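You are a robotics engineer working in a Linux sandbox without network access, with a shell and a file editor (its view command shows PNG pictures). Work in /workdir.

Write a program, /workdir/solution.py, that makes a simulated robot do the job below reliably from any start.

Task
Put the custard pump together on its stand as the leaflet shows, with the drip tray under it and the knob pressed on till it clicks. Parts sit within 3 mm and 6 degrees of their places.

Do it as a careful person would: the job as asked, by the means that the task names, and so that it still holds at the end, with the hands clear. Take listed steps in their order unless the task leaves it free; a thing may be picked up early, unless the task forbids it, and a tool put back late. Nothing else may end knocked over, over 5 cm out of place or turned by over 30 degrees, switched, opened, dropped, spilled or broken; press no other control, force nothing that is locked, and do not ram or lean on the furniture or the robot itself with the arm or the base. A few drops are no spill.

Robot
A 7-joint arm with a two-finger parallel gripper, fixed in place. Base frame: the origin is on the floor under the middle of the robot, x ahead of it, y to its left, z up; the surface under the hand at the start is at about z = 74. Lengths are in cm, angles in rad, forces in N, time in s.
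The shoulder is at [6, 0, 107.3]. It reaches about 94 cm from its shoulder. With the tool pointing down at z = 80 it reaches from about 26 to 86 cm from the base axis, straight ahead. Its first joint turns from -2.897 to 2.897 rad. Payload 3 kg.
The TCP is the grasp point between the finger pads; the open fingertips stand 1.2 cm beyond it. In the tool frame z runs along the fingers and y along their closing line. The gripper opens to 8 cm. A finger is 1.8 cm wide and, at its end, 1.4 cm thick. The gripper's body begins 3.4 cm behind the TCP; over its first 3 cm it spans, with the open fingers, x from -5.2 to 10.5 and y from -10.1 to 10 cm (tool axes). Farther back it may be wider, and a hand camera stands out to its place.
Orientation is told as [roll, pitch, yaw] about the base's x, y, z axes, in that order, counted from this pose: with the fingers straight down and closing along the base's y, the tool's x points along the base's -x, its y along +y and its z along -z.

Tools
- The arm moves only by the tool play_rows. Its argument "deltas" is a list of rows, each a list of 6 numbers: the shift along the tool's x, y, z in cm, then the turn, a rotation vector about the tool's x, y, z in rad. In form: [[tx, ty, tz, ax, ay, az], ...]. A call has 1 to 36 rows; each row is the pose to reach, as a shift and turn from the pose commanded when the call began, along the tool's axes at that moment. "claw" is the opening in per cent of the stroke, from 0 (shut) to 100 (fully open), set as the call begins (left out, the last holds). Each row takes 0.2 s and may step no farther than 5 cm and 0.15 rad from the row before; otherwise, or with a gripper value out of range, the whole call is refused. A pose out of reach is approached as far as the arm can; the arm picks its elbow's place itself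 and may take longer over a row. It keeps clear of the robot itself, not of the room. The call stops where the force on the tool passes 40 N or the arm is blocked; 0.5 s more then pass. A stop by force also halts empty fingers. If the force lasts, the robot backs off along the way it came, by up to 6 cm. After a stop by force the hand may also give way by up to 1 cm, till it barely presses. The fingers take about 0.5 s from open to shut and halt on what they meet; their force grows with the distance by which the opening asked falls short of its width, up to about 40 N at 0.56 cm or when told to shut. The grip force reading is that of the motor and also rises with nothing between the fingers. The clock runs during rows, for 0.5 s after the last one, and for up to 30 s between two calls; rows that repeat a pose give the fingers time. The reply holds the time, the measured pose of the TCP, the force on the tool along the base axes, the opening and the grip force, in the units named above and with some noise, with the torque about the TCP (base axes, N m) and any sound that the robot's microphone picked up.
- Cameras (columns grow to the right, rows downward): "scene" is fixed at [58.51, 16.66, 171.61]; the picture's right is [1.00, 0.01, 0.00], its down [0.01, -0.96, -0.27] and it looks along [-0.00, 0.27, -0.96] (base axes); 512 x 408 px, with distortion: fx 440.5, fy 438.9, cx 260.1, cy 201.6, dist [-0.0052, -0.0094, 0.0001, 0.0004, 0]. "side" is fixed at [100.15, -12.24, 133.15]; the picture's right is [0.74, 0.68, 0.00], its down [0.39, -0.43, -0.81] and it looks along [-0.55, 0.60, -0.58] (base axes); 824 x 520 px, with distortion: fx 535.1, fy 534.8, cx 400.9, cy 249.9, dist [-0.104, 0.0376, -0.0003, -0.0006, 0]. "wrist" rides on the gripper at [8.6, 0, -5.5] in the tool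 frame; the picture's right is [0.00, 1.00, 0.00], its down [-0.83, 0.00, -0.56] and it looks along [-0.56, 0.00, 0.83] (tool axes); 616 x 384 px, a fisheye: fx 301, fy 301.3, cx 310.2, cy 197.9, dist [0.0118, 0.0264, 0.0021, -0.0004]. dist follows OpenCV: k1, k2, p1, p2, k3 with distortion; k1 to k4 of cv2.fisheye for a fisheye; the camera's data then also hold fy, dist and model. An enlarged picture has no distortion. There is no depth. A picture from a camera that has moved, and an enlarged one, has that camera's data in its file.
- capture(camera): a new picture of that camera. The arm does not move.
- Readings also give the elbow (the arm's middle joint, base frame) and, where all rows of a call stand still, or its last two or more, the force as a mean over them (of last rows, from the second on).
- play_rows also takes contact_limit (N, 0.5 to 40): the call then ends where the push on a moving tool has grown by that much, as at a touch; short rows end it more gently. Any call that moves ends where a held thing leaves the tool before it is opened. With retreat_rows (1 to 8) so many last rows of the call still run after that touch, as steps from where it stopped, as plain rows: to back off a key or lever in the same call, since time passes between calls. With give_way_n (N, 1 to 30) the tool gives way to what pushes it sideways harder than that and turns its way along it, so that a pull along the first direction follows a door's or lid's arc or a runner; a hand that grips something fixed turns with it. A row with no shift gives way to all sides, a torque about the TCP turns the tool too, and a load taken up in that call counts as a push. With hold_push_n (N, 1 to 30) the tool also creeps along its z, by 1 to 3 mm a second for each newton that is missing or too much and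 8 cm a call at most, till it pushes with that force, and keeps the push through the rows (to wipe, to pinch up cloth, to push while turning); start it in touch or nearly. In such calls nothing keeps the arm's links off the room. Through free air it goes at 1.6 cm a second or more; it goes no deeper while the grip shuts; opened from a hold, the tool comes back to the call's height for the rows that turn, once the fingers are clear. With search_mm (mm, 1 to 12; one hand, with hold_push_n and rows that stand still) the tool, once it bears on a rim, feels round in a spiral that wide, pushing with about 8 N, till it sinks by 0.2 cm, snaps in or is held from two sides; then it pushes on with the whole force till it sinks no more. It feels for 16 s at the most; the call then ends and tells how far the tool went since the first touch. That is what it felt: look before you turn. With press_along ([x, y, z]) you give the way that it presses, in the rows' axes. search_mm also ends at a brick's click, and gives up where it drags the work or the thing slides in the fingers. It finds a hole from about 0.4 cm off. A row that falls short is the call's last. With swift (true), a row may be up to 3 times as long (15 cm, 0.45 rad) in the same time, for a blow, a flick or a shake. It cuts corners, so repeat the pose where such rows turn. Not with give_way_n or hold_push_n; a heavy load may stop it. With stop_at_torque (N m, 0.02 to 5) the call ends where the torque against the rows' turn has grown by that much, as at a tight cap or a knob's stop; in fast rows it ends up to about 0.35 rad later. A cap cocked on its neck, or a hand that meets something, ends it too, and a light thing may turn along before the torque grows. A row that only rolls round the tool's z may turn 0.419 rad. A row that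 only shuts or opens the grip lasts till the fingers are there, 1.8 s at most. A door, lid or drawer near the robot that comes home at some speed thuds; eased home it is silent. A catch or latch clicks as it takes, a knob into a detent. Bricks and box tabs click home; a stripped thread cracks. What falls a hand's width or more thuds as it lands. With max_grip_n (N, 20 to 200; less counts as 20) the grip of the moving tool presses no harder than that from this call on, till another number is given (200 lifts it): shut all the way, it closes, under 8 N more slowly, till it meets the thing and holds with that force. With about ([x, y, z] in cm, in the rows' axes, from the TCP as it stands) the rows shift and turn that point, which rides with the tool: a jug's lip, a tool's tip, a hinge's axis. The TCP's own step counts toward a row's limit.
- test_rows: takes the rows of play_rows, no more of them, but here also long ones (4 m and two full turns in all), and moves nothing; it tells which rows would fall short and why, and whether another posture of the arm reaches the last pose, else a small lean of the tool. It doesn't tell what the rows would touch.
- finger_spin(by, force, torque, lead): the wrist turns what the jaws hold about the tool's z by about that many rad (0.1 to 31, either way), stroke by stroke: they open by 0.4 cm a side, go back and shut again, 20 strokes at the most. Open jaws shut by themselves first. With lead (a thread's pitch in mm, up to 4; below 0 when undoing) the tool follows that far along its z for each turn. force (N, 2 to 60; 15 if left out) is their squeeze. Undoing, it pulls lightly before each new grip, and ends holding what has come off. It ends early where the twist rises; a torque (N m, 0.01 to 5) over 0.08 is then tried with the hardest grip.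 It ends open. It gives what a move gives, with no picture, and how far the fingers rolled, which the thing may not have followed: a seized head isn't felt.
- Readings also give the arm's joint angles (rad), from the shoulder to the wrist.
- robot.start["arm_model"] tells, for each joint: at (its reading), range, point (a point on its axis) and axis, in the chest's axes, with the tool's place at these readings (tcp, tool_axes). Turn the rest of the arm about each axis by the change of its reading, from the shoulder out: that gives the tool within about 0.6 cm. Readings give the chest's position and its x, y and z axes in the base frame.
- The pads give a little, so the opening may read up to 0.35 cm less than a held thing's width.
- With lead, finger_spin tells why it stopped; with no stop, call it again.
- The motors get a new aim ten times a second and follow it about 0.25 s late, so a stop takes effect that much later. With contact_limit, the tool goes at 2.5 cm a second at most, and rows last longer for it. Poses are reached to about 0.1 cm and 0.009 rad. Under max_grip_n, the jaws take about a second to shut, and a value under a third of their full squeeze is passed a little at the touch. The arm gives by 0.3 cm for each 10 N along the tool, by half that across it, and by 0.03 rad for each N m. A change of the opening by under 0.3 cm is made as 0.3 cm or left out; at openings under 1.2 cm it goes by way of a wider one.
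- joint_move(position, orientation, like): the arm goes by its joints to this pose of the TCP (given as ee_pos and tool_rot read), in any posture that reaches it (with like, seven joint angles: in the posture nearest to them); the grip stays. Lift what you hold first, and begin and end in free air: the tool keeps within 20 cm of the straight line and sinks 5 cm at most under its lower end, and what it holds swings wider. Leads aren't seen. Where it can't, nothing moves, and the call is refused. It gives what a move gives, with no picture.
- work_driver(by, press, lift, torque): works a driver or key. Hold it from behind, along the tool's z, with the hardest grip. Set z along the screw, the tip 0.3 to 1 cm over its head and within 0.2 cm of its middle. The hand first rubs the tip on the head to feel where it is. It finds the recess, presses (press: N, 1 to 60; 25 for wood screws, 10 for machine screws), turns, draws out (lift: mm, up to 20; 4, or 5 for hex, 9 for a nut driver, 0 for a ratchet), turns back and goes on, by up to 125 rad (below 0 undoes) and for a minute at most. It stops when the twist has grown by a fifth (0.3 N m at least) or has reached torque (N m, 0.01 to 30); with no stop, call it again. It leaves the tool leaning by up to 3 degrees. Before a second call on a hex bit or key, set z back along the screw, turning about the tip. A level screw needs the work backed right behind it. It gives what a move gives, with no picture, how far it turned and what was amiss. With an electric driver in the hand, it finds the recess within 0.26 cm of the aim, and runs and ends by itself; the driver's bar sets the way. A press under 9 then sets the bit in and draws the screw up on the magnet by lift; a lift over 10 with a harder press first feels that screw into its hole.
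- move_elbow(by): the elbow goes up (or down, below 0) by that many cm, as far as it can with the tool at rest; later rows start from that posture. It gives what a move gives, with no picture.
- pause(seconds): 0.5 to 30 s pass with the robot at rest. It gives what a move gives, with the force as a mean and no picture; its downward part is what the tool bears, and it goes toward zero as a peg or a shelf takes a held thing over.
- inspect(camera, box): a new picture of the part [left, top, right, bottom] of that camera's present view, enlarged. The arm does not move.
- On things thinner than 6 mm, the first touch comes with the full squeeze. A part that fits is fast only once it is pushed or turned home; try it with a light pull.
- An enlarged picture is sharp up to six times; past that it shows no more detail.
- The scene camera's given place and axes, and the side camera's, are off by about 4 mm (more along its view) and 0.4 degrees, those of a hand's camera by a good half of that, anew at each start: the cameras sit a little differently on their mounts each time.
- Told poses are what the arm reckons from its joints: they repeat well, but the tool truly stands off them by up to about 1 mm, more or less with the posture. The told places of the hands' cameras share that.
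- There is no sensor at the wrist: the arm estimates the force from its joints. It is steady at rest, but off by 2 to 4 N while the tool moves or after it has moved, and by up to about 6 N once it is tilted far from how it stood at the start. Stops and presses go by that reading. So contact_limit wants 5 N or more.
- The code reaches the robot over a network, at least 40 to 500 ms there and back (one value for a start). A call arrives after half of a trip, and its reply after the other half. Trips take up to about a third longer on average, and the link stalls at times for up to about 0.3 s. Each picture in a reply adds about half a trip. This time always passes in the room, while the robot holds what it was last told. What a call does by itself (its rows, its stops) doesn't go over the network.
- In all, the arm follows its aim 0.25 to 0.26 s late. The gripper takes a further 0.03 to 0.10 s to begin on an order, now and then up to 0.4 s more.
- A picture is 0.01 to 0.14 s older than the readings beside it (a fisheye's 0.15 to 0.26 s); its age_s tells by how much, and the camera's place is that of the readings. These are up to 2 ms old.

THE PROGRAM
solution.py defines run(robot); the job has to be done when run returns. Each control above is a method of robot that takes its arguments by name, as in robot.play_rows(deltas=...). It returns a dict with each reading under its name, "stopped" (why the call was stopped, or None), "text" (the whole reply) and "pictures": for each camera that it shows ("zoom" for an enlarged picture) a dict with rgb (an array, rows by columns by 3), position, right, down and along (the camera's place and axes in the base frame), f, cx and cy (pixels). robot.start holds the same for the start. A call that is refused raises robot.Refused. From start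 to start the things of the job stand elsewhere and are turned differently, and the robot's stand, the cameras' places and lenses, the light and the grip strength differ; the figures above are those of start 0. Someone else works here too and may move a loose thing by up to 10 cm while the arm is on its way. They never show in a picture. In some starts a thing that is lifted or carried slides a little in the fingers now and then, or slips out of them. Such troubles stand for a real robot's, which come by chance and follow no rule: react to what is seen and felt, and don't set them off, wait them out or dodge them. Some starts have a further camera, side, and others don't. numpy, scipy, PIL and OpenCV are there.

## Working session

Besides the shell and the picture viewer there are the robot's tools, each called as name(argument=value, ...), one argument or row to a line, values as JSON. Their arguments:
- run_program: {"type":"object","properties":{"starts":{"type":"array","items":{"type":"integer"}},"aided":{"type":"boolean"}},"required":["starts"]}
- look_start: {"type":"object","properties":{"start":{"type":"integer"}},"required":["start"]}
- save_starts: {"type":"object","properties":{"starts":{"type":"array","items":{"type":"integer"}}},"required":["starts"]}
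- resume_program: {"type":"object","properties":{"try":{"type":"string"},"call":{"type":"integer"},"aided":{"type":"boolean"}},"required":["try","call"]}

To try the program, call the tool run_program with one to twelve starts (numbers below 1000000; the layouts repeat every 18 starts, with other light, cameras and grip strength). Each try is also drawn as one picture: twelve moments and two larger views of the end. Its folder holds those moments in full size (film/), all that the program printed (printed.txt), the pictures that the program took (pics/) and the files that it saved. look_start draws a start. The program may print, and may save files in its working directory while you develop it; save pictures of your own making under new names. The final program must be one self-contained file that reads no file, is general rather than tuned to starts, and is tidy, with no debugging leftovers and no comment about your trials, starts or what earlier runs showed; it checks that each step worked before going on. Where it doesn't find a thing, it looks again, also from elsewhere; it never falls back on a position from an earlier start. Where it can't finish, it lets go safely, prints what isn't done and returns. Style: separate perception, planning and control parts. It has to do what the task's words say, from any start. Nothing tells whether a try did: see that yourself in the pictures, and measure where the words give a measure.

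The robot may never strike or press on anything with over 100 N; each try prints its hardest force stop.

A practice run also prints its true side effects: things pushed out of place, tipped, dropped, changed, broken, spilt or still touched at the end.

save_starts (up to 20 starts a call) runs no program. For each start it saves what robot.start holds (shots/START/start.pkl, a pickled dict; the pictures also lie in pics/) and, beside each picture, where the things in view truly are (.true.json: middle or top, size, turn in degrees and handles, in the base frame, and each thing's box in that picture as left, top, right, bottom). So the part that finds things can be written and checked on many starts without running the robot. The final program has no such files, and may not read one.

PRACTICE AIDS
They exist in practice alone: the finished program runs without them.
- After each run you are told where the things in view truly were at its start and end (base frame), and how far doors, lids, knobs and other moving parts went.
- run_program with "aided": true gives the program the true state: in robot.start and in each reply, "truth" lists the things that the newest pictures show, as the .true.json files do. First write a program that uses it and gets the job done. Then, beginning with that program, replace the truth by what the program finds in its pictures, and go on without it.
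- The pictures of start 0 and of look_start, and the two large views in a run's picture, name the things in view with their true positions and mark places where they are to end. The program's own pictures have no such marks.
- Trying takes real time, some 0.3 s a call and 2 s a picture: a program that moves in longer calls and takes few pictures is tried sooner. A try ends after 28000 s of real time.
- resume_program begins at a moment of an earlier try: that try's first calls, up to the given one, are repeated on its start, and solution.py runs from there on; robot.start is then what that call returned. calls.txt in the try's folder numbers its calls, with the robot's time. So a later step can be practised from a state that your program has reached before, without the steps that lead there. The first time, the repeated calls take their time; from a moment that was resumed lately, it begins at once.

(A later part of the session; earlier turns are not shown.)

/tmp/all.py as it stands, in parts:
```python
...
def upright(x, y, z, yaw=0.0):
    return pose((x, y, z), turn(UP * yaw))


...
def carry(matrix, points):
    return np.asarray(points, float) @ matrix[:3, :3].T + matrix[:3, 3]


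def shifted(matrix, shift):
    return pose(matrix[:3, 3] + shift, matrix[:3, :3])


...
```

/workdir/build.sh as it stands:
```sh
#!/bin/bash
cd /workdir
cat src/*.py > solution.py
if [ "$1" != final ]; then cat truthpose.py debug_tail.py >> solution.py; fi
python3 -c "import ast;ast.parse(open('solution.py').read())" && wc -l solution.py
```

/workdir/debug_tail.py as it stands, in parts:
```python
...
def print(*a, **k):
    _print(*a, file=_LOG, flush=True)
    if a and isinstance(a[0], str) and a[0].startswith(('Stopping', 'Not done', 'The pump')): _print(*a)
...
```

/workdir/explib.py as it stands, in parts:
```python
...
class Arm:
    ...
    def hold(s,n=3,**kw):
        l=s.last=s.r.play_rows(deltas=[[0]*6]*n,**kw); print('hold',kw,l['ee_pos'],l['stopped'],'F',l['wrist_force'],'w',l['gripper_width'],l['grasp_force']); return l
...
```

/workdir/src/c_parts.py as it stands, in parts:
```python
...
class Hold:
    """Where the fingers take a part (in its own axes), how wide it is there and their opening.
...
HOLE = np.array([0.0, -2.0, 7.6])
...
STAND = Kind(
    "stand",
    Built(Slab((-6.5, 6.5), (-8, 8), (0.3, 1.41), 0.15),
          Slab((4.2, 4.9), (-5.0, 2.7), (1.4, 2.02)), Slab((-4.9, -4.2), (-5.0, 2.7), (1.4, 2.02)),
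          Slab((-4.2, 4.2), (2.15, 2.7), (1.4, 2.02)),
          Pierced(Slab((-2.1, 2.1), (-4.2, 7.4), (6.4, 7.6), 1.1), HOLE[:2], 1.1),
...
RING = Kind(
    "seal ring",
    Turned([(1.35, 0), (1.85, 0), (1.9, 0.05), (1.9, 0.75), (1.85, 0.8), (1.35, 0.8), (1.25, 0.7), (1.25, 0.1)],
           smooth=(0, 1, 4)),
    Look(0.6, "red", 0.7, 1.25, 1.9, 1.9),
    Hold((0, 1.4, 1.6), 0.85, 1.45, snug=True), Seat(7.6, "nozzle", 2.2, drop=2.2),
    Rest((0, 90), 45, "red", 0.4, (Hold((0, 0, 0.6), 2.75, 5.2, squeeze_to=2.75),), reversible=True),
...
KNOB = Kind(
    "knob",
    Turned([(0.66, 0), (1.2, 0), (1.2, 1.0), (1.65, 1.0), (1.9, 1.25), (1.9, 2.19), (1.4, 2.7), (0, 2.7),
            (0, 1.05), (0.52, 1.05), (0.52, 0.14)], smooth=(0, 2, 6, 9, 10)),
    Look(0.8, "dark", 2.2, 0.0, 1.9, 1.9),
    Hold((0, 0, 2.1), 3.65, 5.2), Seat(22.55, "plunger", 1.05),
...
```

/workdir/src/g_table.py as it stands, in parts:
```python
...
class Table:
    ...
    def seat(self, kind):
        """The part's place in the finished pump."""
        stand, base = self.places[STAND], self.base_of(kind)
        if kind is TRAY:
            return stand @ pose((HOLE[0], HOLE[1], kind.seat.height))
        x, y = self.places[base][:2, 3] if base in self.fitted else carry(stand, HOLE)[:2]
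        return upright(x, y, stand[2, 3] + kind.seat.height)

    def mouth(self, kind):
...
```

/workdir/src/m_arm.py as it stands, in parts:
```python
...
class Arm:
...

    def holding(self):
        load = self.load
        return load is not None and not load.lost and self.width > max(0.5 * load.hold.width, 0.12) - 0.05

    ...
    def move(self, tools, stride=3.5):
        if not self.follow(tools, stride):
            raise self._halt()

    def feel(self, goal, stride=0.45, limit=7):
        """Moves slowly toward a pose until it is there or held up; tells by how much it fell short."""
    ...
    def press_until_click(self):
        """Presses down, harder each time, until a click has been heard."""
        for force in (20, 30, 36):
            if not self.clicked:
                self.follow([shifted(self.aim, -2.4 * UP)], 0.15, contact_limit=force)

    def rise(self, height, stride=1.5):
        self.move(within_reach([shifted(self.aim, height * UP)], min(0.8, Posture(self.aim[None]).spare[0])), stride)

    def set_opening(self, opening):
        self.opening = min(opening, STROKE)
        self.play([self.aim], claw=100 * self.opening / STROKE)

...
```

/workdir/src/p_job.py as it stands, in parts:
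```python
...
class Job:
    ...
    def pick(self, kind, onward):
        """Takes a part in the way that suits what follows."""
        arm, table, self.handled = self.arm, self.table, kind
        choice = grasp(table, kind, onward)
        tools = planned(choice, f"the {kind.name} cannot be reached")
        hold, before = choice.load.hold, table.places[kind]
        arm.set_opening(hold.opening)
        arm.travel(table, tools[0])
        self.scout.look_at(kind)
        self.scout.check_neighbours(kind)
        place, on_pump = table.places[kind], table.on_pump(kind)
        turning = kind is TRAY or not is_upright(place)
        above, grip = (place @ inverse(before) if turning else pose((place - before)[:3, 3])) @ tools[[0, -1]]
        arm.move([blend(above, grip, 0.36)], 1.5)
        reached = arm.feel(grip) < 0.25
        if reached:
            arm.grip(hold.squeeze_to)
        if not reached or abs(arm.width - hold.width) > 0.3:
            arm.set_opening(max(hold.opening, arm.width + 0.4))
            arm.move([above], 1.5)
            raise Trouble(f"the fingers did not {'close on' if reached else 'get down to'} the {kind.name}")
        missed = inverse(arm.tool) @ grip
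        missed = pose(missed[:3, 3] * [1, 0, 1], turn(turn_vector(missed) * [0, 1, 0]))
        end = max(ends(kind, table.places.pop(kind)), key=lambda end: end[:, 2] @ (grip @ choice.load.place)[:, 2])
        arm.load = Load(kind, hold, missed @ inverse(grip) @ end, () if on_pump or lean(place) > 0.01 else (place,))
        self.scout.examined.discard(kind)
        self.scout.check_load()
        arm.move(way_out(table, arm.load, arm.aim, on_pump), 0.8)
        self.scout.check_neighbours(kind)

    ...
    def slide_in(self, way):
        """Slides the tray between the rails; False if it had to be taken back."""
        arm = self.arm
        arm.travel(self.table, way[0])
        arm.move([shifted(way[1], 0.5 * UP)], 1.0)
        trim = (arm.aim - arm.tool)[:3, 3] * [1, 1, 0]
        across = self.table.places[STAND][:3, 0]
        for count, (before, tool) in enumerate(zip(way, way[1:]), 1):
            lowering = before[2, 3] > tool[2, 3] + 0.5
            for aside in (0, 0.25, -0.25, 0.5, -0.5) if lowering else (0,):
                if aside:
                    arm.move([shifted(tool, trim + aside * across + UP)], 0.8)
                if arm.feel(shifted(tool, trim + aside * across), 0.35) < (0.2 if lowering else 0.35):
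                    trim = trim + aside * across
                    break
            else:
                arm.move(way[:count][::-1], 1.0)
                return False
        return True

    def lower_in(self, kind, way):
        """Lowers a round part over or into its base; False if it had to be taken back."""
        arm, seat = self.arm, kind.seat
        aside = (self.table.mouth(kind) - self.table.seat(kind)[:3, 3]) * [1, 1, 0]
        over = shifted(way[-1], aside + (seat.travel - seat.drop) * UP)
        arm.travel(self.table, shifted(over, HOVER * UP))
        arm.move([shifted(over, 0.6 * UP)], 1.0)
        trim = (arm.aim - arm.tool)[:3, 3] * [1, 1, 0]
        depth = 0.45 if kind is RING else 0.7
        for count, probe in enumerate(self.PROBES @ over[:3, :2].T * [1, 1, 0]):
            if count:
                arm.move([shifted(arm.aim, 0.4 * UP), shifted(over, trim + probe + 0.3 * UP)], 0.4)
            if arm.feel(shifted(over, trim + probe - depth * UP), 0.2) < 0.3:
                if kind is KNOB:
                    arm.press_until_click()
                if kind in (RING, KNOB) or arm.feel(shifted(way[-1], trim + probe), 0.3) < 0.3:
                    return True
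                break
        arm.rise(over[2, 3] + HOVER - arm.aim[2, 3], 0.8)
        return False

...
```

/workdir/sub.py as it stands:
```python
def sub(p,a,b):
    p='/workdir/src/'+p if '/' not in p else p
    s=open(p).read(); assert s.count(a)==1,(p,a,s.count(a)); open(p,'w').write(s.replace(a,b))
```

run_program(
  starts=[44,49,50,51,52,53,54,55,56,57,58,59],
)

```text
start 44: the program ran to its end; ended at 459 s after 269 calls; force stops 0; side effects: none; picture: runs/035_start44/film.png
truly, at the start (base frame, cm): custard pump stand middle [59.7, 38.1, 77.8], turned -45.0 degrees; drip tray middle [56.8, 14.1, 74.9], turned 67.0 degrees; pump nozzle middle [45.4, 30.4, 76.4], turned 136.0 degrees; seal ring middle [64.2, 26.8, 74.4], turned -94.0 degrees; pump barrel middle [74.4, 12.3, 76.6], turned -113.0 degrees; plunger spring middle [41.4, 24.8, 75.3], turned -23.0 degrees; custard hopper middle [46.1, 56.9, 77.6], turned 119.0 degrees; pump plunger middle [77.6, 31.7, 80.1], turned -49.0 degrees; custard sieve middle [29.6, 51.3, 75.0], turned 17.0 degrees; hopper lid middle [37.9, 39.5, 75.3], turned -40.0 degrees; plunger knob middle [82.6, 26.1, 75.3], turned -80.0 degrees; pump parts holder middle [75.8, 33.8, 75.1], turned -49.0 degrees
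truly, at the end (base frame, cm): custard pump stand middle [59.7, 38.1, 77.8], turned -45.0 degrees; drip tray middle [57.2, 35.5, 76.4], turned -45.0 degrees; pump nozzle middle [58.3, 36.6, 81.4], turned 120.0 degrees; seal ring middle [58.4, 36.6, 82.0], turned -41.0 degrees; pump barrel middle [58.3, 36.6, 85.0], turned -98.0 degrees; plunger spring middle [58.4, 36.6, 85.1], turned -25.0 degrees; custard hopper middle [58.3, 36.6, 89.8], turned 102.0 degrees; pump plunger middle [58.3, 36.6, 92.0], turned -47.0 degrees; custard sieve middle [58.4, 36.6, 91.9], turned -10.0 degrees; hopper lid middle [58.4, 36.6, 94.1], turned -55.0 degrees; plunger knob middle [58.3, 36.6, 98.0], turned -110.0 degrees; custard pump leaflet middle [83.1, 47.3, 87.3], turned -45.0 degrees; pump parts holder middle [75.8, 33.8, 75.1], turned -49.0 degrees
The pump is assembled and the knob has clicked.

start 49: the program ran to its end; ended at 530 s after 296 calls; force stops 0; side effects: none; picture: runs/035_start49/film.png
truly, at the start (base frame, cm): custard pump stand middle [66.0, 32.5, 77.8], turned -40.0 degrees; drip tray middle [63.0, 10.4, 74.9], turned 15.0 degrees; pump nozzle middle [85.7, 27.7, 76.4], turned -125.0 degrees; seal ring middle [85.1, 8.8, 74.4], turned 25.0 degrees; pump barrel middle [76.1, 12.8, 76.6], turned 105.0 degrees; plunger spring middle [72.3, 1.5, 75.3], turned -107.0 degrees; custard hopper middle [55.6, 42.6, 77.6], turned -50.0 degrees; pump plunger middle [79.9, 22.0, 80.1], turned -46.0 degrees; custard sieve middle [49.0, 55.6, 75.0], turned -119.0 degrees; hopper lid middle [37.5, 32.9, 75.3], turned -56.0 degrees; plunger knob middle [51.0, 24.6, 75.3], turned 149.0 degrees
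truly, at the end (base frame, cm): custard pump stand middle [66.0, 32.5, 77.8], turned -40.0 degrees; drip tray middle [63.7, 29.9, 76.4], turned -40.0 degrees; pump nozzle middle [64.7, 31.0, 81.4], turned -110.0 degrees; seal ring middle [64.7, 31.0, 82.0], turned -49.0 degrees; pump barrel middle [64.6, 30.9, 85.0], turned 112.0 degrees; plunger spring middle [64.6, 30.9, 85.1], turned -75.0 degrees; custard hopper middle [64.6, 31.0, 89.8], turned -64.0 degrees; pump plunger middle [64.7, 30.9, 92.0], turned -28.0 degrees; custard sieve middle [64.7, 30.9, 91.9], turned -133.0 degrees; hopper lid middle [64.7, 30.9, 94.1], turned -90.0 degrees; plunger knob middle [64.7, 30.9, 97.9], turned 149.0 degrees; pump parts holder middle [78.0, 24.0, 75.1], turned -46.0 degrees; custard pump leaflet middle [84.3, 50.5, 87.3], turned -39.0 degrees
The pump is assembled and the knob has clicked.

start 50: the program ran to its end; ended at 490 s after 263 calls; force stops 0; side effects: none; picture: runs/035_start50/film.png
truly, at the start (base frame, cm): custard pump stand middle [59.2, 48.0, 77.8], turned -42.0 degrees; drip tray middle [48.1, 34.5, 74.9], turned 66.0 degrees; pump nozzle middle [63.5, 32.3, 76.4], turned -13.0 degrees; seal ring middle [66.1, 11.5, 74.4], turned 79.0 degrees; pump barrel middle [71.1, 27.0, 76.6], turned -96.0 degrees; plunger spring middle [59.5, 28.8, 75.3], turned 50.0 degrees; custard hopper middle [40.8, 61.7, 77.6], turned -151.0 degrees; pump plunger middle [73.4, 37.2, 80.1], turned -34.0 degrees; custard sieve middle [26.8, 53.6, 75.0], turned 51.0 degrees; hopper lid middle [35.7, 43.4, 75.3], turned -59.0 degrees; plunger knob middle [61.3, 21.3, 75.3], turned 82.0 degrees; tartlet middle [73.8, 5.2, 75.5], turned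 135.0 degrees; tartlet middle [79.8, 11.2, 75.5], turned -175.0 degrees
truly, at the end (base frame, cm): custard pump stand middle [59.2, 48.0, 77.8], turned -42.0 degrees; drip tray middle [56.9, 45.4, 76.4], turned -42.0 degrees; pump nozzle middle [57.9, 46.5, 81.4], turned 1.0 degrees; seal ring middle [57.9, 46.5, 82.0], turned 114.0 degrees; pump barrel middle [57.9, 46.6, 85.0], turned -79.0 degrees; plunger spring middle [57.9, 46.5, 85.1], turned 65.0 degrees; custard hopper middle [57.8, 46.6, 89.8], turned -167.0 degrees; pump plunger middle [57.8, 46.6, 92.0], turned -15.0 degrees; custard sieve middle [57.8, 46.7, 91.9], turned 20.0 degrees; hopper lid middle [57.9, 46.7, 94.1], turned -68.0 degrees; plunger knob middle [57.8, 46.6, 97.9], turned 112.0 degrees; custard pump leaflet middle [78.3, 61.2, 87.3], turned -50.0 degrees; pump parts holder middle [71.1, 38.8, 75.1], turned -34.0 degrees
truly, parts that move: pink tart box inner wall turns from 90 (shut) to 0 (open) degrees: -0 at the start, -0 to -0 on the way, -0 at the end
The pump is assembled and the knob has clicked.

start 51: the program ran to its end; ended at 480 s after 292 calls; force stops 0; side effects: none; picture: runs/035_start51/film.png
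truly, at the start (base frame, cm): custard pump stand middle [68.4, -19.4, 77.8], turned -90.0 degrees; drip tray middle [52.0, -35.5, 74.9], turned -35.0 degrees; pump nozzle middle [79.7, -31.7, 76.4], turned -48.0 degrees; seal ring middle [62.8, -36.4, 74.4], turned 99.0 degrees; pump barrel middle [58.5, -49.0, 76.6], turned -22.0 degrees; plunger spring middle [56.3, -18.3, 75.3], turned 110.0 degrees; custard hopper middle [70.6, -2.3, 77.6], turned 102.0 degrees; pump plunger middle [69.9, -41.9, 80.1], turned -97.0 degrees; custard sieve middle [52.1, 6.5, 75.0], turned -166.0 degrees; hopper lid middle [47.2, -9.1, 75.3], turned 97.0 degrees; plunger knob middle [48.4, -23.2, 75.3], turned 76.0 degrees; tartlet middle [50.9, -58.5, 75.5], turned 90.0 degrees; pump parts holder middle [70.2, -39.2, 75.1], turned -97.0 degrees; tartlet middle [59.3, -58.5, 75.5], turned 140.0 degrees
truly, at the end (base frame, cm): custard pump stand middle [68.4, -19.4, 77.8], turned -90.0 degrees; drip tray middle [64.8, -19.5, 76.4], turned -90.0 degrees; seal ring middle [66.4, -19.4, 82.0], turned 113.0 degrees; pump barrel middle [66.4, -19.4, 85.0], turned -7.0 degrees; custard hopper middle [66.3, -19.4, 89.8], turned 86.0 degrees; pump plunger middle [66.3, -19.4, 92.0], turned -75.0 degrees; hopper lid middle [66.4, -19.4, 94.1], turned 97.0 degrees; plunger knob middle [66.3, -19.4, 97.9], turned 89.0 degrees; custard pump leaflet middle [93.0, -25.0, 87.3], turned -91.0 degrees; pump parts holder middle [70.2, -39.2, 75.1], turned -97.0 degrees
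truly, parts that move: pink tart box inner wall turns from 90 (shut) to 0 (open) degrees: -0 at the start, -0 to -0 on the way, -0 at the end
The pump is assembled and the knob has clicked.

start 52: the program ran to its end; ended at 563 s after 331 calls; force stops 0; side effects: none; picture: runs/035_start52/film.png
truly, at the start (base frame, cm): custard pump stand middle [55.8, 52.2, 77.8], turned -44.0 degrees; drip tray middle [49.3, 30.7, 74.9], turned 162.0 degrees; pump nozzle middle [64.8, 24.5, 76.4], turned 177.0 degrees; seal ring middle [55.5, 19.4, 74.4], turned 119.0 degrees; pump barrel middle [62.9, 17.7, 76.6], turned 133.0 degrees; plunger spring middle [67.2, 32.6, 75.3], turned 1.0 degrees; custard hopper middle [39.1, 62.1, 77.6], turned -75.0 degrees; pump plunger middle [70.6, 40.0, 80.1], turned -65.0 degrees; custard sieve middle [23.6, 57.2, 75.0], turned 132.0 degrees; hopper lid middle [30.5, 44.0, 75.3], turned -119.0 degrees; plunger knob middle [83.5, 39.3, 75.3], turned -98.0 degrees; tartlet middle [70.3, 8.8, 75.5], turned 135.0 degrees; tartlet middle [76.2, 14.7, 75.5], turned -175.0 degrees; pump parts holder middle [69.4, 42.5, 75.1], turned -65.0 degrees; narrow tray middle [79.2, 17.7, 74.4], turned -45.0 degrees; tartlet middle [82.2, 20.6, 75.5], turned -125.0 degrees
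truly, at the end (base frame, cm): custard pump stand middle [55.8, 52.2, 77.8], turned -44.0 degrees; drip tray middle [53.4, 49.7, 76.4], turned -44.0 degrees; pump nozzle middle [54.4, 50.8, 81.4], turned -152.0 degrees; plunger spring middle [54.4, 51.0, 85.1], turned 14.0 degrees; custard hopper middle [54.4, 50.9, 89.8], turned -90.0 degrees; pump plunger middle [54.5, 50.9, 92.0], turned -46.0 degrees; custard sieve middle [54.5, 51.0, 91.9], turned 105.0 degrees; hopper lid middle [54.4, 50.9, 94.1], turned -130.0 degrees; plunger knob middle [54.5, 50.9, 97.9], turned 172.0 degrees; custard pump leaflet middle [70.0, 69.4, 87.3], turned -40.0 degrees; pump parts holder middle [69.4, 42.5, 75.1], turned -65.0 degrees
truly, parts that move: pink tart box inner wall turns from 90 (shut) to 0 (open) degrees: -0 at the start, -0 to -0 on the way, -0 at the end
The pump is assembled and the knob has clicked.

start 53: the program ran to its end; ended at 478 s after 291 calls; force stops 0; side effects: none; picture: runs/035_start53/film.png
truly, at the start (base frame, cm): custard pump stand middle [65.8, 36.7, 77.8], turned -47.0 degrees; drip tray middle [72.6, 10.1, 74.9], turned 125.0 degrees; pump nozzle middle [84.3, 12.0, 76.4], turned 71.0 degrees; seal ring middle [61.9, 15.5, 74.4], turned -22.0 degrees; pump barrel middle [82.9, 35.8, 76.6], turned 144.0 degrees; plunger spring middle [74.0, 22.9, 75.3], turned 171.0 degrees; custard hopper middle [53.5, 56.9, 77.6], turned -140.0 degrees; pump plunger middle [81.9, 25.1, 80.1], turned -41.0 degrees; custard sieve middle [42.6, 42.6, 75.0], turned -122.0 degrees; hopper lid middle [51.8, 27.4, 75.3], turned -34.0 degrees; plunger knob middle [79.2, 17.6, 75.3], turned 136.0 degrees
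truly, at the end (base frame, cm): custard pump stand middle [65.8, 36.7, 77.8], turned -47.0 degrees; drip tray middle [63.2, 34.2, 76.4], turned -47.0 degrees; pump nozzle middle [64.3, 35.3, 81.4], turned 70.0 degrees; seal ring middle [64.3, 35.3, 82.0], turned -8.0 degrees; pump barrel middle [64.3, 35.4, 85.0], turned 114.0 degrees; plunger spring middle [64.3, 35.4, 85.1], turned 160.0 degrees; custard hopper middle [64.4, 35.4, 89.8], turned -157.0 degrees; pump plunger middle [64.4, 35.4, 92.0], turned -29.0 degrees; custard sieve middle [64.4, 35.4, 91.9], turned -134.0 degrees; hopper lid middle [64.4, 35.4, 94.1], turned -36.0 degrees; plunger knob middle [64.4, 35.4, 97.9], turned 152.0 degrees; pump parts holder middle [79.8, 27.0, 75.1], turned -41.0 degrees; custard pump leaflet middle [83.8, 57.6, 87.3], turned -40.0 degrees
The pump is assembled and the knob has clicked.

start 54: the program ran to its end; ended at 674 s after 340 calls; force stops 1, the hardest at 40 N; side effects: none; picture: runs/035_start54/film.png
truly, at the start (base frame, cm): custard pump stand middle [51.3, 35.2, 77.8], turned -54.0 degrees; drip tray middle [66.1, 18.0, 74.9], turned 47.0 degrees; pump nozzle middle [60.6, 48.2, 76.4], turned 175.0 degrees; seal ring middle [60.5, 12.2, 74.4], turned 54.0 degrees; pump barrel middle [76.7, 24.2, 76.6], turned 83.0 degrees; plunger spring middle [40.9, 28.0, 75.3], turned 61.0 degrees; custard hopper middle [49.0, 58.6, 77.6], turned -26.0 degrees; pump plunger middle [74.7, 34.2, 80.1], turned -45.0 degrees; custard sieve middle [29.8, 57.0, 75.0], turned -117.0 degrees; hopper lid middle [38.0, 44.7, 75.3], turned -53.0 degrees; plunger knob middle [68.8, 26.8, 75.3], turned -26.0 degrees
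truly, at the end (base frame, cm): custard pump stand middle [51.3, 35.2, 77.8], turned -54.0 degrees; drip tray middle [48.4, 33.2, 76.4], turned -54.0 degrees; pump nozzle middle [49.7, 34.1, 81.4], turned -156.0 degrees; seal ring middle [49.8, 34.1, 82.0], turned 84.0 degrees; pump barrel middle [49.8, 34.1, 85.0], turned 68.0 degrees; plunger spring middle [49.7, 34.2, 85.1], turned 58.0 degrees; custard hopper middle [49.8, 34.1, 89.8], turned -39.0 degrees; pump plunger middle [49.7, 34.1, 92.0], turned -30.0 degrees; custard sieve middle [49.8, 34.2, 91.9], turned -131.0 degrees; hopper lid middle [49.8, 34.2, 94.1], turned -113.0 degrees; plunger knob middle [49.8, 34.2, 98.0], turned 34.0 degrees; pump parts holder middle [72.7, 36.1, 75.1], turned -45.0 degrees
The pump is assembled and the knob has clicked.

start 55: the program ran to its end; ended at 495 s after 288 calls; force stops 0; side effects: none; picture: runs/035_start55/film.png
truly, at the start (base frame, cm): custard pump stand middle [58.8, 44.6, 77.8], turned -45.0 degrees; drip tray middle [48.2, 29.8, 74.9], turned -65.0 degrees; pump nozzle middle [49.0, 50.4, 76.4], turned -123.0 degrees; seal ring middle [62.2, 25.5, 74.4], turned -151.0 degrees; pump barrel middle [83.4, 30.3, 76.6], turned 99.0 degrees; plunger spring middle [62.5, 16.6, 75.3], turned 162.0 degrees; custard hopper middle [43.6, 59.8, 77.6], turned -59.0 degrees; pump plunger middle [70.6, 31.3, 80.1], turned -40.0 degrees; custard sieve middle [27.2, 54.1, 75.0], turned -74.0 degrees; hopper lid middle [37.4, 40.5, 75.3], turned -93.0 degrees; plunger knob middle [68.5, 21.3, 75.3], turned -179.0 degrees; tartlet middle [73.8, 5.2, 75.5], turned 135.0 degrees
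truly, at the end (base frame, cm): custard pump stand middle [58.8, 44.6, 77.8], turned -45.0 degrees; drip tray middle [56.3, 42.1, 76.4], turned -45.0 degrees; seal ring middle [57.3, 43.2, 82.0], turned -141.0 degrees; pump barrel middle [57.4, 43.2, 85.0], turned 114.0 degrees; plunger spring middle [57.4, 43.1, 85.1], turned -168.0 degrees; custard hopper middle [57.3, 43.2, 89.8], turned -68.0 degrees; pump plunger middle [57.4, 43.1, 92.0], turned -13.0 degrees; custard sieve middle [57.4, 43.2, 91.9], turned -107.0 degrees; hopper lid middle [57.4, 43.2, 94.1], turned -93.0 degrees; plunger knob middle [57.4, 43.1, 97.9], turned -148.0 degrees; custard pump leaflet middle [73.5, 59.9, 87.3], turned -44.0 degrees; pump parts holder middle [68.5, 33.0, 75.1], turned -40.0 degrees
The pump is assembled and the knob has clicked.

start 56: the program ran to its end; ended at 600 s after 315 calls; force stops 0; side effects: none; picture: runs/035_start56/film.png
truly, at the start (base frame, cm): custard pump stand middle [54.4, 48.7, 77.8], turned -45.0 degrees; drip tray middle [45.1, 35.7, 74.9], turned -153.0 degrees; pump nozzle middle [73.3, 25.2, 76.4], turned 132.0 degrees; seal ring middle [65.1, 19.1, 74.4], turned -163.0 degrees; pump barrel middle [35.3, 45.2, 76.6], turned 0.0 degrees; plunger spring middle [70.4, 41.9, 75.3], turned -24.0 degrees; custard hopper middle [45.1, 60.7, 77.6], turned -41.0 degrees; pump plunger middle [65.2, 34.0, 80.1], turned -22.0 degrees; custard sieve middle [35.4, 68.2, 75.0], turned 44.0 degrees; hopper lid middle [26.4, 53.5, 75.3], turned 171.0 degrees; plunger knob middle [55.6, 21.9, 75.3], turned 154.0 degrees
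truly, at the end (base frame, cm): custard pump stand middle [54.4, 48.7, 77.8], turned -45.0 degrees; drip tray middle [51.9, 46.2, 76.4], turned -45.0 degrees; custard hopper middle [52.9, 47.3, 89.8], turned -56.0 degrees; custard sieve middle [53.0, 47.3, 91.9], turned 29.0 degrees; hopper lid middle [53.0, 47.4, 94.1], turned 142.0 degrees; plunger knob middle [53.0, 47.3, 98.0], turned 170.0 degrees; pump parts holder middle [62.6, 35.0, 75.1], turned -22.0 degrees; custard pump leaflet middle [70.8, 70.4, 87.3], turned -29.0 degrees
The pump is assembled and the knob has clicked.

start 57: the program ran to its end; ended at 649 s after 323 calls; force stops 1, the hardest at 40 N; side effects: none; picture: runs/035_start57/film.png
truly, at the start (base frame, cm): custard pump stand middle [63.0, 49.1, 77.8], turned -38.0 degrees; drip tray middle [52.9, 29.5, 74.9], turned 10.0 degrees; pump nozzle middle [59.7, 18.5, 76.4], turned -129.0 degrees; seal ring middle [64.9, 21.0, 74.4], turned -3.0 degrees; pump barrel middle [73.1, 23.8, 76.6], turned -122.0 degrees; plunger spring middle [88.5, 33.4, 75.3], turned -1.0 degrees; custard hopper middle [52.0, 64.3, 77.6], turned 157.0 degrees; pump plunger middle [80.5, 38.1, 80.1], turned -13.0 degrees; custard sieve middle [31.9, 61.5, 75.0], turned -54.0 degrees; hopper lid middle [40.4, 46.7, 75.3], turned 68.0 degrees; plunger knob middle [65.8, 35.4, 75.3], turned -48.0 degrees
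truly, at the end (base frame, cm): custard pump stand middle [63.0, 49.1, 77.8], turned -38.0 degrees; drip tray middle [60.8, 46.3, 76.4], turned -38.0 degrees; seal ring middle [61.7, 47.5, 82.0], turned 15.0 degrees; pump barrel middle [61.7, 47.5, 85.0], turned -92.0 degrees; custard hopper middle [61.7, 47.5, 89.8], turned 124.0 degrees; pump plunger middle [61.7, 47.4, 92.0], turned 0.0 degrees; custard sieve middle [61.7, 47.4, 91.9], turned -69.0 degrees; hopper lid middle [61.7, 47.4, 94.1], turned 41.0 degrees; plunger knob middle [61.7, 47.4, 97.9], turned -78.0 degrees; custard pump leaflet middle [85.3, 61.4, 87.3], turned -48.0 degrees; pump parts holder middle [77.8, 38.7, 75.1], turned -13.0 degrees
The pump is assembled and the knob has clicked.

start 58: the program ran to its end; ended at 499 s after 307 calls; force stops 0; side effects: none; picture: runs/035_start58/film.png
truly, at the start (base frame, cm): custard pump stand middle [29.0, 52.5, 77.8], turned 0.0 degrees; drip tray middle [50.0, 37.5, 74.9], turned 8.0 degrees; pump nozzle middle [48.6, 61.9, 76.4], turned 76.0 degrees; seal ring middle [58.5, 39.1, 74.4], turned 179.0 degrees; pump barrel middle [53.4, 49.7, 76.6], turned -155.0 degrees; plunger spring middle [39.5, 45.1, 75.3], turned -147.0 degrees; custard hopper middle [11.3, 41.7, 77.6], turned -83.0 degrees; pump plunger middle [47.2, 56.3, 80.1], turned 3.0 degrees; custard sieve middle [3.8, 67.5, 75.0], turned 132.0 degrees; hopper lid middle [27.4, 36.9, 75.3], turned -84.0 degrees; plunger knob middle [55.6, 58.8, 75.3], turned -130.0 degrees; tartlet middle [68.5, 35.9, 75.5], turned -180.0 degrees
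truly, at the end (base frame, cm): custard pump stand middle [29.0, 52.5, 77.8], turned 0.0 degrees; drip tray middle [28.9, 49.0, 76.4], turned 0.0 degrees; pump nozzle middle [29.0, 50.5, 81.4], turned 30.0 degrees; seal ring middle [29.0, 50.5, 82.0], turned -176.0 degrees; pump barrel middle [29.0, 50.4, 85.0], turned 175.0 degrees; plunger spring middle [29.0, 50.6, 85.1], turned -96.0 degrees; custard hopper middle [29.0, 50.5, 89.8], turned -99.0 degrees; pump plunger middle [29.0, 50.5, 92.0], turned 16.0 degrees; custard sieve middle [29.0, 50.5, 91.9], turned 103.0 degrees; hopper lid middle [29.0, 50.5, 94.1], turned -85.0 degrees; plunger knob middle [29.0, 50.5, 97.9], turned -115.0 degrees; pump parts holder middle [44.4, 56.2, 75.1], turned 3.0 degrees; custard pump leaflet middle [34.9, 80.1, 87.3], turned -15.0 degrees
The pump is assembled and the knob has clicked.

start 59: the program ran to its end; ended at 883 s after 418 calls; force stops 0; side effects: none; picture: runs/035_start59/film.png
truly, at the start (base frame, cm): custard pump stand middle [63.6, 35.3, 77.8], turned -45.0 degrees; drip tray middle [62.8, 8.4, 74.9], turned 40.0 degrees; pump nozzle middle [70.2, 24.5, 76.4], turned -136.0 degrees; seal ring middle [76.5, 8.9, 74.4], turned 7.0 degrees; pump barrel middle [68.5, 13.9, 76.6], turned -47.0 degrees; plunger spring middle [54.6, 19.4, 75.3], turned -117.0 degrees; custard hopper middle [52.5, 51.3, 77.6], turned 114.0 degrees; pump plunger middle [81.0, 28.8, 80.1], turned -33.0 degrees; custard sieve middle [34.0, 43.3, 75.0], turned 7.0 degrees; hopper lid middle [43.7, 30.1, 75.3], turned -73.0 degrees; plunger knob middle [73.7, 17.0, 75.3], turned -72.0 degrees
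truly, at the end (base frame, cm): custard pump stand middle [63.6, 35.3, 77.8], turned -45.0 degrees; drip tray middle [61.2, 32.8, 76.4], turned -45.0 degrees; pump nozzle middle [62.2, 33.9, 81.4], turned 34.0 degrees; seal ring middle [62.1, 33.9, 82.0], turned -57.0 degrees; pump barrel middle [62.2, 33.8, 85.0], turned -31.0 degrees; plunger spring middle [62.2, 33.8, 85.1], turned -95.0 degrees; custard hopper middle [62.2, 33.8, 89.8], turned 99.0 degrees; pump plunger middle [62.3, 33.8, 92.0], turned -28.0 degrees; custard sieve middle [62.3, 33.8, 91.9], turned -22.0 degrees; hopper lid middle [62.3, 33.8, 94.1], turned -83.0 degrees; plunger knob middle [62.3, 33.8, 98.0], turned -125.0 degrees; custard pump leaflet middle [83.2, 51.1, 87.3], turned -37.0 degrees; pump parts holder middle [78.6, 30.3, 75.1], turned -33.0 degrees
The pump is assembled and the knob has clicked.
```

```bash
cd /workdir && N=9 W=100 ./S 035 | grep -av "PUT_ASIDE drip"; for s in 54 57; do W=200 ./L 035 $s | grep -av neigh | sed 's/ q3=[-0-9.]*//' | grep -a -B9 -A4 "passed its limit" | cut -c1-175; echo; done
```

```text
== 035_start44 real time 777 cpu 104
== 035_start49 real time 836 cpu 121
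Looking again: the fingers did not close on the barrel.
== 035_start50 real time 739 cpu 89
== 035_start51 real time 776 cpu 112
Looking again: the fingers did not close on the knob.
== 035_start52 real time 925 cpu 145
Looking again: the hopper is not where it was.
Looking again: the fingers did not get down to the seal ring.
== 035_start53 real time 819 cpu 116
== 035_start54 real time 922 cpu 135
  #143 play_[1] {'claw': 23.12} t301 [60.16, 13.47, 75.97] w1.85/0 stopped in row 1: the force on th
Looking again: the fingers did not get down to the seal ring.
== 035_start55 real time 832 cpu 127
Looking again: the fingers did not close on the hopper.
== 035_start56 real time 1032 cpu 199
Looking again: the barrel is not where it was.
== 035_start57 real time 915 cpu 133
  #106 play_[1] {'claw': 18.12} t209 [60.56, 48.48, 85.02] w1.46/0 stopped in row 1: the force on th
PUT_ASIDE plunger (after #130)
PUT_ASIDE spring (after #148)
Looking again: the lid is not as it was.
== 035_start58 real time 838 cpu 127
Looking again: the fingers did not get down to the seal ring.
TAMP seal ring (after #140)
== 035_start59 real time 1271 cpu 291
Looking again: the drip tray has slipped out of the fingers.
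Looking again: the nozzle has slipped out of the fingers.
PUT_ASIDE nozzle (after #147)
Looking again: the fingers did not get down to the seal ring.
   preparation None cpu 0.9
FIT seal ring (after #134)
PICK seal ring (after #134)
  #135 play_[1] {'claw': 18.12} t287 [49.71, 34.2, 90.32] F[0.1, 1.4, -1.3] w1.45/0 
  #137 play_[6]  t292 [59.73, 13.4, 82.64] F[-0.2, 1.1, 0.6] w1.45/0 
   resting seal ring 0.52 moved [ 0.35  0.05 -0.  ] at [60.5  12.27 74.  ] tilt 0.0
  #140 play_[5]  t296 [60.13, 13.41, 80.12] F[0.1, 0.9, 1.3] w1.45/0 
  #141 play_[11] {'contact_limit': 7} t299 [60.14, 13.44, 75.94] F[-0.6, 1.8, 1.3] w1.45/0 stopped in row 11: CONTACT
  #142 play_[2] {'contact_limit': 7} t300 [60.16, 13.45, 75.92] F[0.1, 1.4, 0.5] w1.45/0 stopped in row 2: CONTACT
  #143 play_[1] {'claw': 23.12} t301 [60.16, 13.47, 75.97] F[-0.8, 0.9, 1.5] w1.85/0 stopped in row 1: the force on the tool passed its limit at 40 N (the readings are from af
  #144 play_[8]  t304 [60.16, 13.65, 82.59] F[0.4, 1.3, -1.8] w1.85/0 
Looking again: the fingers did not get down to the seal ring.
FREE_HAND  (after #144)
SURVEY seal ring (after #144)

  #95 play_[1] {'claw': 0.0} t187 [64.13, 22.35, 75.56] F[-2.1, 1.8, 2.0] w0.86/29 
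   held seal ring 0.49/0.00 slid [ 0.02 -0.01 -0.01] turn [-0.02  0.34  0.  ] at [64.82 21.12 74.01] tilt 0.3 nom at [64.83 21.14 73.99] 
  #97 play_[6]  t190 [64.1, 22.36, 79.03] F[-1.9, 0.4, 1.3] w0.86/29 
  #99 play_[14]  t195 [60.74, 48.6, 89.25] F[-2.6, -0.2, 1.3] w0.86/29 
   held seal ring 0.41/0.49 slid [-0.01 -0.    0.  ] turn [ 0.   -0.26  0.  ] at [61.73 47.59 87.69] tilt 0.1 nom at [61.72 47.61 87.68] 
   resting nozzle 0.49 moved [-0.06 -0.04 -0.  ] at [61.64 47.48 78.95] tilt 0.0
  #103 play_[4]  t204 [60.71, 48.54, 89.23] F[-2.4, 0.5, 0.7] w0.86/29 
  #104 play_[5]  t206 [60.68, 48.59, 85.82] F[-2.1, 0.2, -0.2] w0.86/29 
  #105 play_[7] {'contact_limit': 7} t208 [60.61, 48.49, 85.01] F[-2.3, 0.4, 3.9] w0.86/29 
  #106 play_[1] {'claw': 18.12} t209 [60.56, 48.48, 85.02] F[-2.3, -0.1, -0.1] w1.46/0 stopped in row 1: the force on the tool passed its limit at 40 N (the readings are from 
  #107 play_[8]  t212 [60.64, 48.48, 92.01] F[-2.2, 1.2, -0.6] w1.46/0 
   seated seal ring 0.48 off seat [-0.05  0.03  0.1 ] at [61.59 47.52 81.64] tilt 0.3
   HOME True seal ring
   preparation None cpu 0.7
```

```bash
cd /workdir && cat > ringpicks.py <<'EOF'
import re,glob,sys,numpy as np
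for f in sorted(glob.glob('/workdir/runs/%s*/log.txt'%sys.argv[1])):
    L=[l for l in open(f,errors='ignore') if 'neigh' not in l and 'capture' not in l and 'inspect' not in l]
    out=[]
    for i,l in enumerate(L):
        m=re.match(r'   resting seal ring .* at \[(.*?)\]',l)
        if m and 'play_' in L[i+1] and 'contact' in L[i+2]:
            c=np.array(m[1].split(),float); r=[]
            for k in (1,2):
                p=np.array(eval(re.search(r' t\d+ (\[.*?\])',L[i+k])[1])); r.append('%.2f'%np.hypot(*(p-c)[:2]))
            nxt=''.join(L[i+3:i+8])
            out.append('>'.join(r)+'z%.1f'%p[2]+('FAIL' if 'Looking' in nxt else ''))
    print(f.split('/')[-2][9:],*out,end=' | ')
EOF
python3 ringpicks.py "03[345]"; echo; for s in 52 56; do grep -a -B1 "is not where" runs/035_start$s/log.txt | cut -c1-100; done; grep -a -B1 "lid is not as" runs/035_start57/log.txt | cut -c1-120
```

```text
25 1.41>1.37z75.9FAIL 1.41>1.39z75.6 | 30 1.36>1.39z75.6 | 31 1.33>1.35z75.6 | 32 1.38>1.35z75.6 | 33 1.27>1.30z75.9FAIL 1.35>1.33z75.6 | 34 1.30>1.32z75.9FAIL 1.41>1.40z75.6 | 35 1.37>1.38z75.5 | 36 1.41>1.43z75.6 | 37 1.35>1.30z75.7 | 38 1.54>1.54z75.7 | 39 1.53>1.53z75.5 | 40 1.44>1.44z75.6 | 41 1.51>1.50z75.6 | 42 1.48>1.45z75.6 | 43 1.50>1.50z75.5 | 44 1.42>1.41z75.5FAIL 1.37>1.38z75.5 | 45 1.32>1.29z75.6 | 46 1.35>1.38z75.5 | 47 1.47>1.47z75.7 | 48 1.39>1.37z75.6 | 44 1.46>1.41z75.6 | 49 1.45>1.40z75.6 | 50 1.25>1.27z75.6 | 51 1.19>1.19z76.0 | 52 1.28>1.28z76.0FAIL 1.42>1.45z75.6 | 53 1.35>1.36z76.0 | 54 1.20>1.22z75.9FAIL 1.36>1.41z75.6 | 55 1.31>1.34z76.0 | 56 1.61>1.66z75.8 | 57 1.51>1.46z75.5 | 58 1.21>1.22z75.9FAIL 1.45>1.49z75.5 | 59 1.33>1.26z76.0FAIL 1.42>1.42z75.6 | 
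     neigh #82 hopper 0.00 share 0.83 scale 16 moved 0.30 cpu 0.6
Looking again: the hopper is not where it was.
     neigh #53 barrel 0.04 share 0.86 scale 19 moved 1.60 cpu 0.8
Looking again: the barrel is not where it was.
   resting lid 0.01 moved [-1.09 -1.1  -0.  ] at [39.16 45.69 73.99] tilt 0.0
Looking again: the lid is not as it was.
```

```bash
cd /workdir && python3 - <<'EOF'
from sub import sub
sub('c_parts.py', "Hold((0, 1.4, 1.6), 0.85", "Hold((0, 1.44, 1.6), 0.85")
sub('m_arm.py', '''    def holding(self):''', '''    def lag(self):
        """By how much the tool stands beside its aim; added to the next aim, it makes up for that."""
        return (self.aim - self.tool)[:3, 3] * [1, 1, 0]

    def holding(self):''')
sub('p_job.py', '''        reached = arm.feel(grip) < 0.25
''', '''        reached = arm.feel(shifted(grip, arm.lag())) < 0.25
''')
sub('p_job.py', '''            arm.set_opening(max(hold.opening, arm.width + 0.4))
            arm.move([above], 1.5)
''', '''            if reached:
                arm.set_opening(max(hold.opening, arm.width + 0.4))
            arm.move([above], 1.5)
''')
sub('p_job.py', '''        trim = (arm.aim - arm.tool)[:3, 3] * [1, 1, 0]
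        across = self.table.places[STAND][:3, 0]
''', '''        trim, across = arm.lag(), self.table.places[STAND][:3, 0]
''')
sub('p_job.py', '''        trim = (arm.aim - arm.tool)[:3, 3] * [1, 1, 0]
        depth = 0.45 if kind is RING else 0.7
''', '''        trim, depth = arm.lag(), 0.45 if kind is RING else 0.7
''')
sub('p_job.py', '''                    arm.press_until_click()
                if kind in (RING, KNOB) or''', '''                    arm.press_until_click()
                elif kind is RING:
                    arm.stop_pressing()
                if kind in (RING, KNOB) or''')
sub('m_arm.py', '''    def rise(self, height, stride=1.5):''', '''    def stop_pressing(self):
        self.rise(max(self.tool[2, 3] - self.aim[2, 3], 0) + 0.04, 0.3)

    def rise(self, height, stride=1.5):''')
sub('g_table.py', '''        """The part's place in the finished pump."""
''', '''        """The part's place in the finished pump: on its base and, within their play, toward the stand's hole."""
''')
sub('g_table.py', '''        x, y = self.places[base][:2, 3] if base in self.fitted else carry(stand, HOLE)[:2]
        return upright(x, y, stand[2, 3] + kind.seat.height)
''', '''        hole = carry(stand, HOLE)[:2]
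        middle = self.places[base][:2, 3] if base in self.fitted else hole
        return upright(*(middle + np.clip(hole - middle, -0.05, 0.05)), stand[2, 3] + kind.seat.height)
''')
EOF
./build.sh
```

```text
2630 solution.py
```

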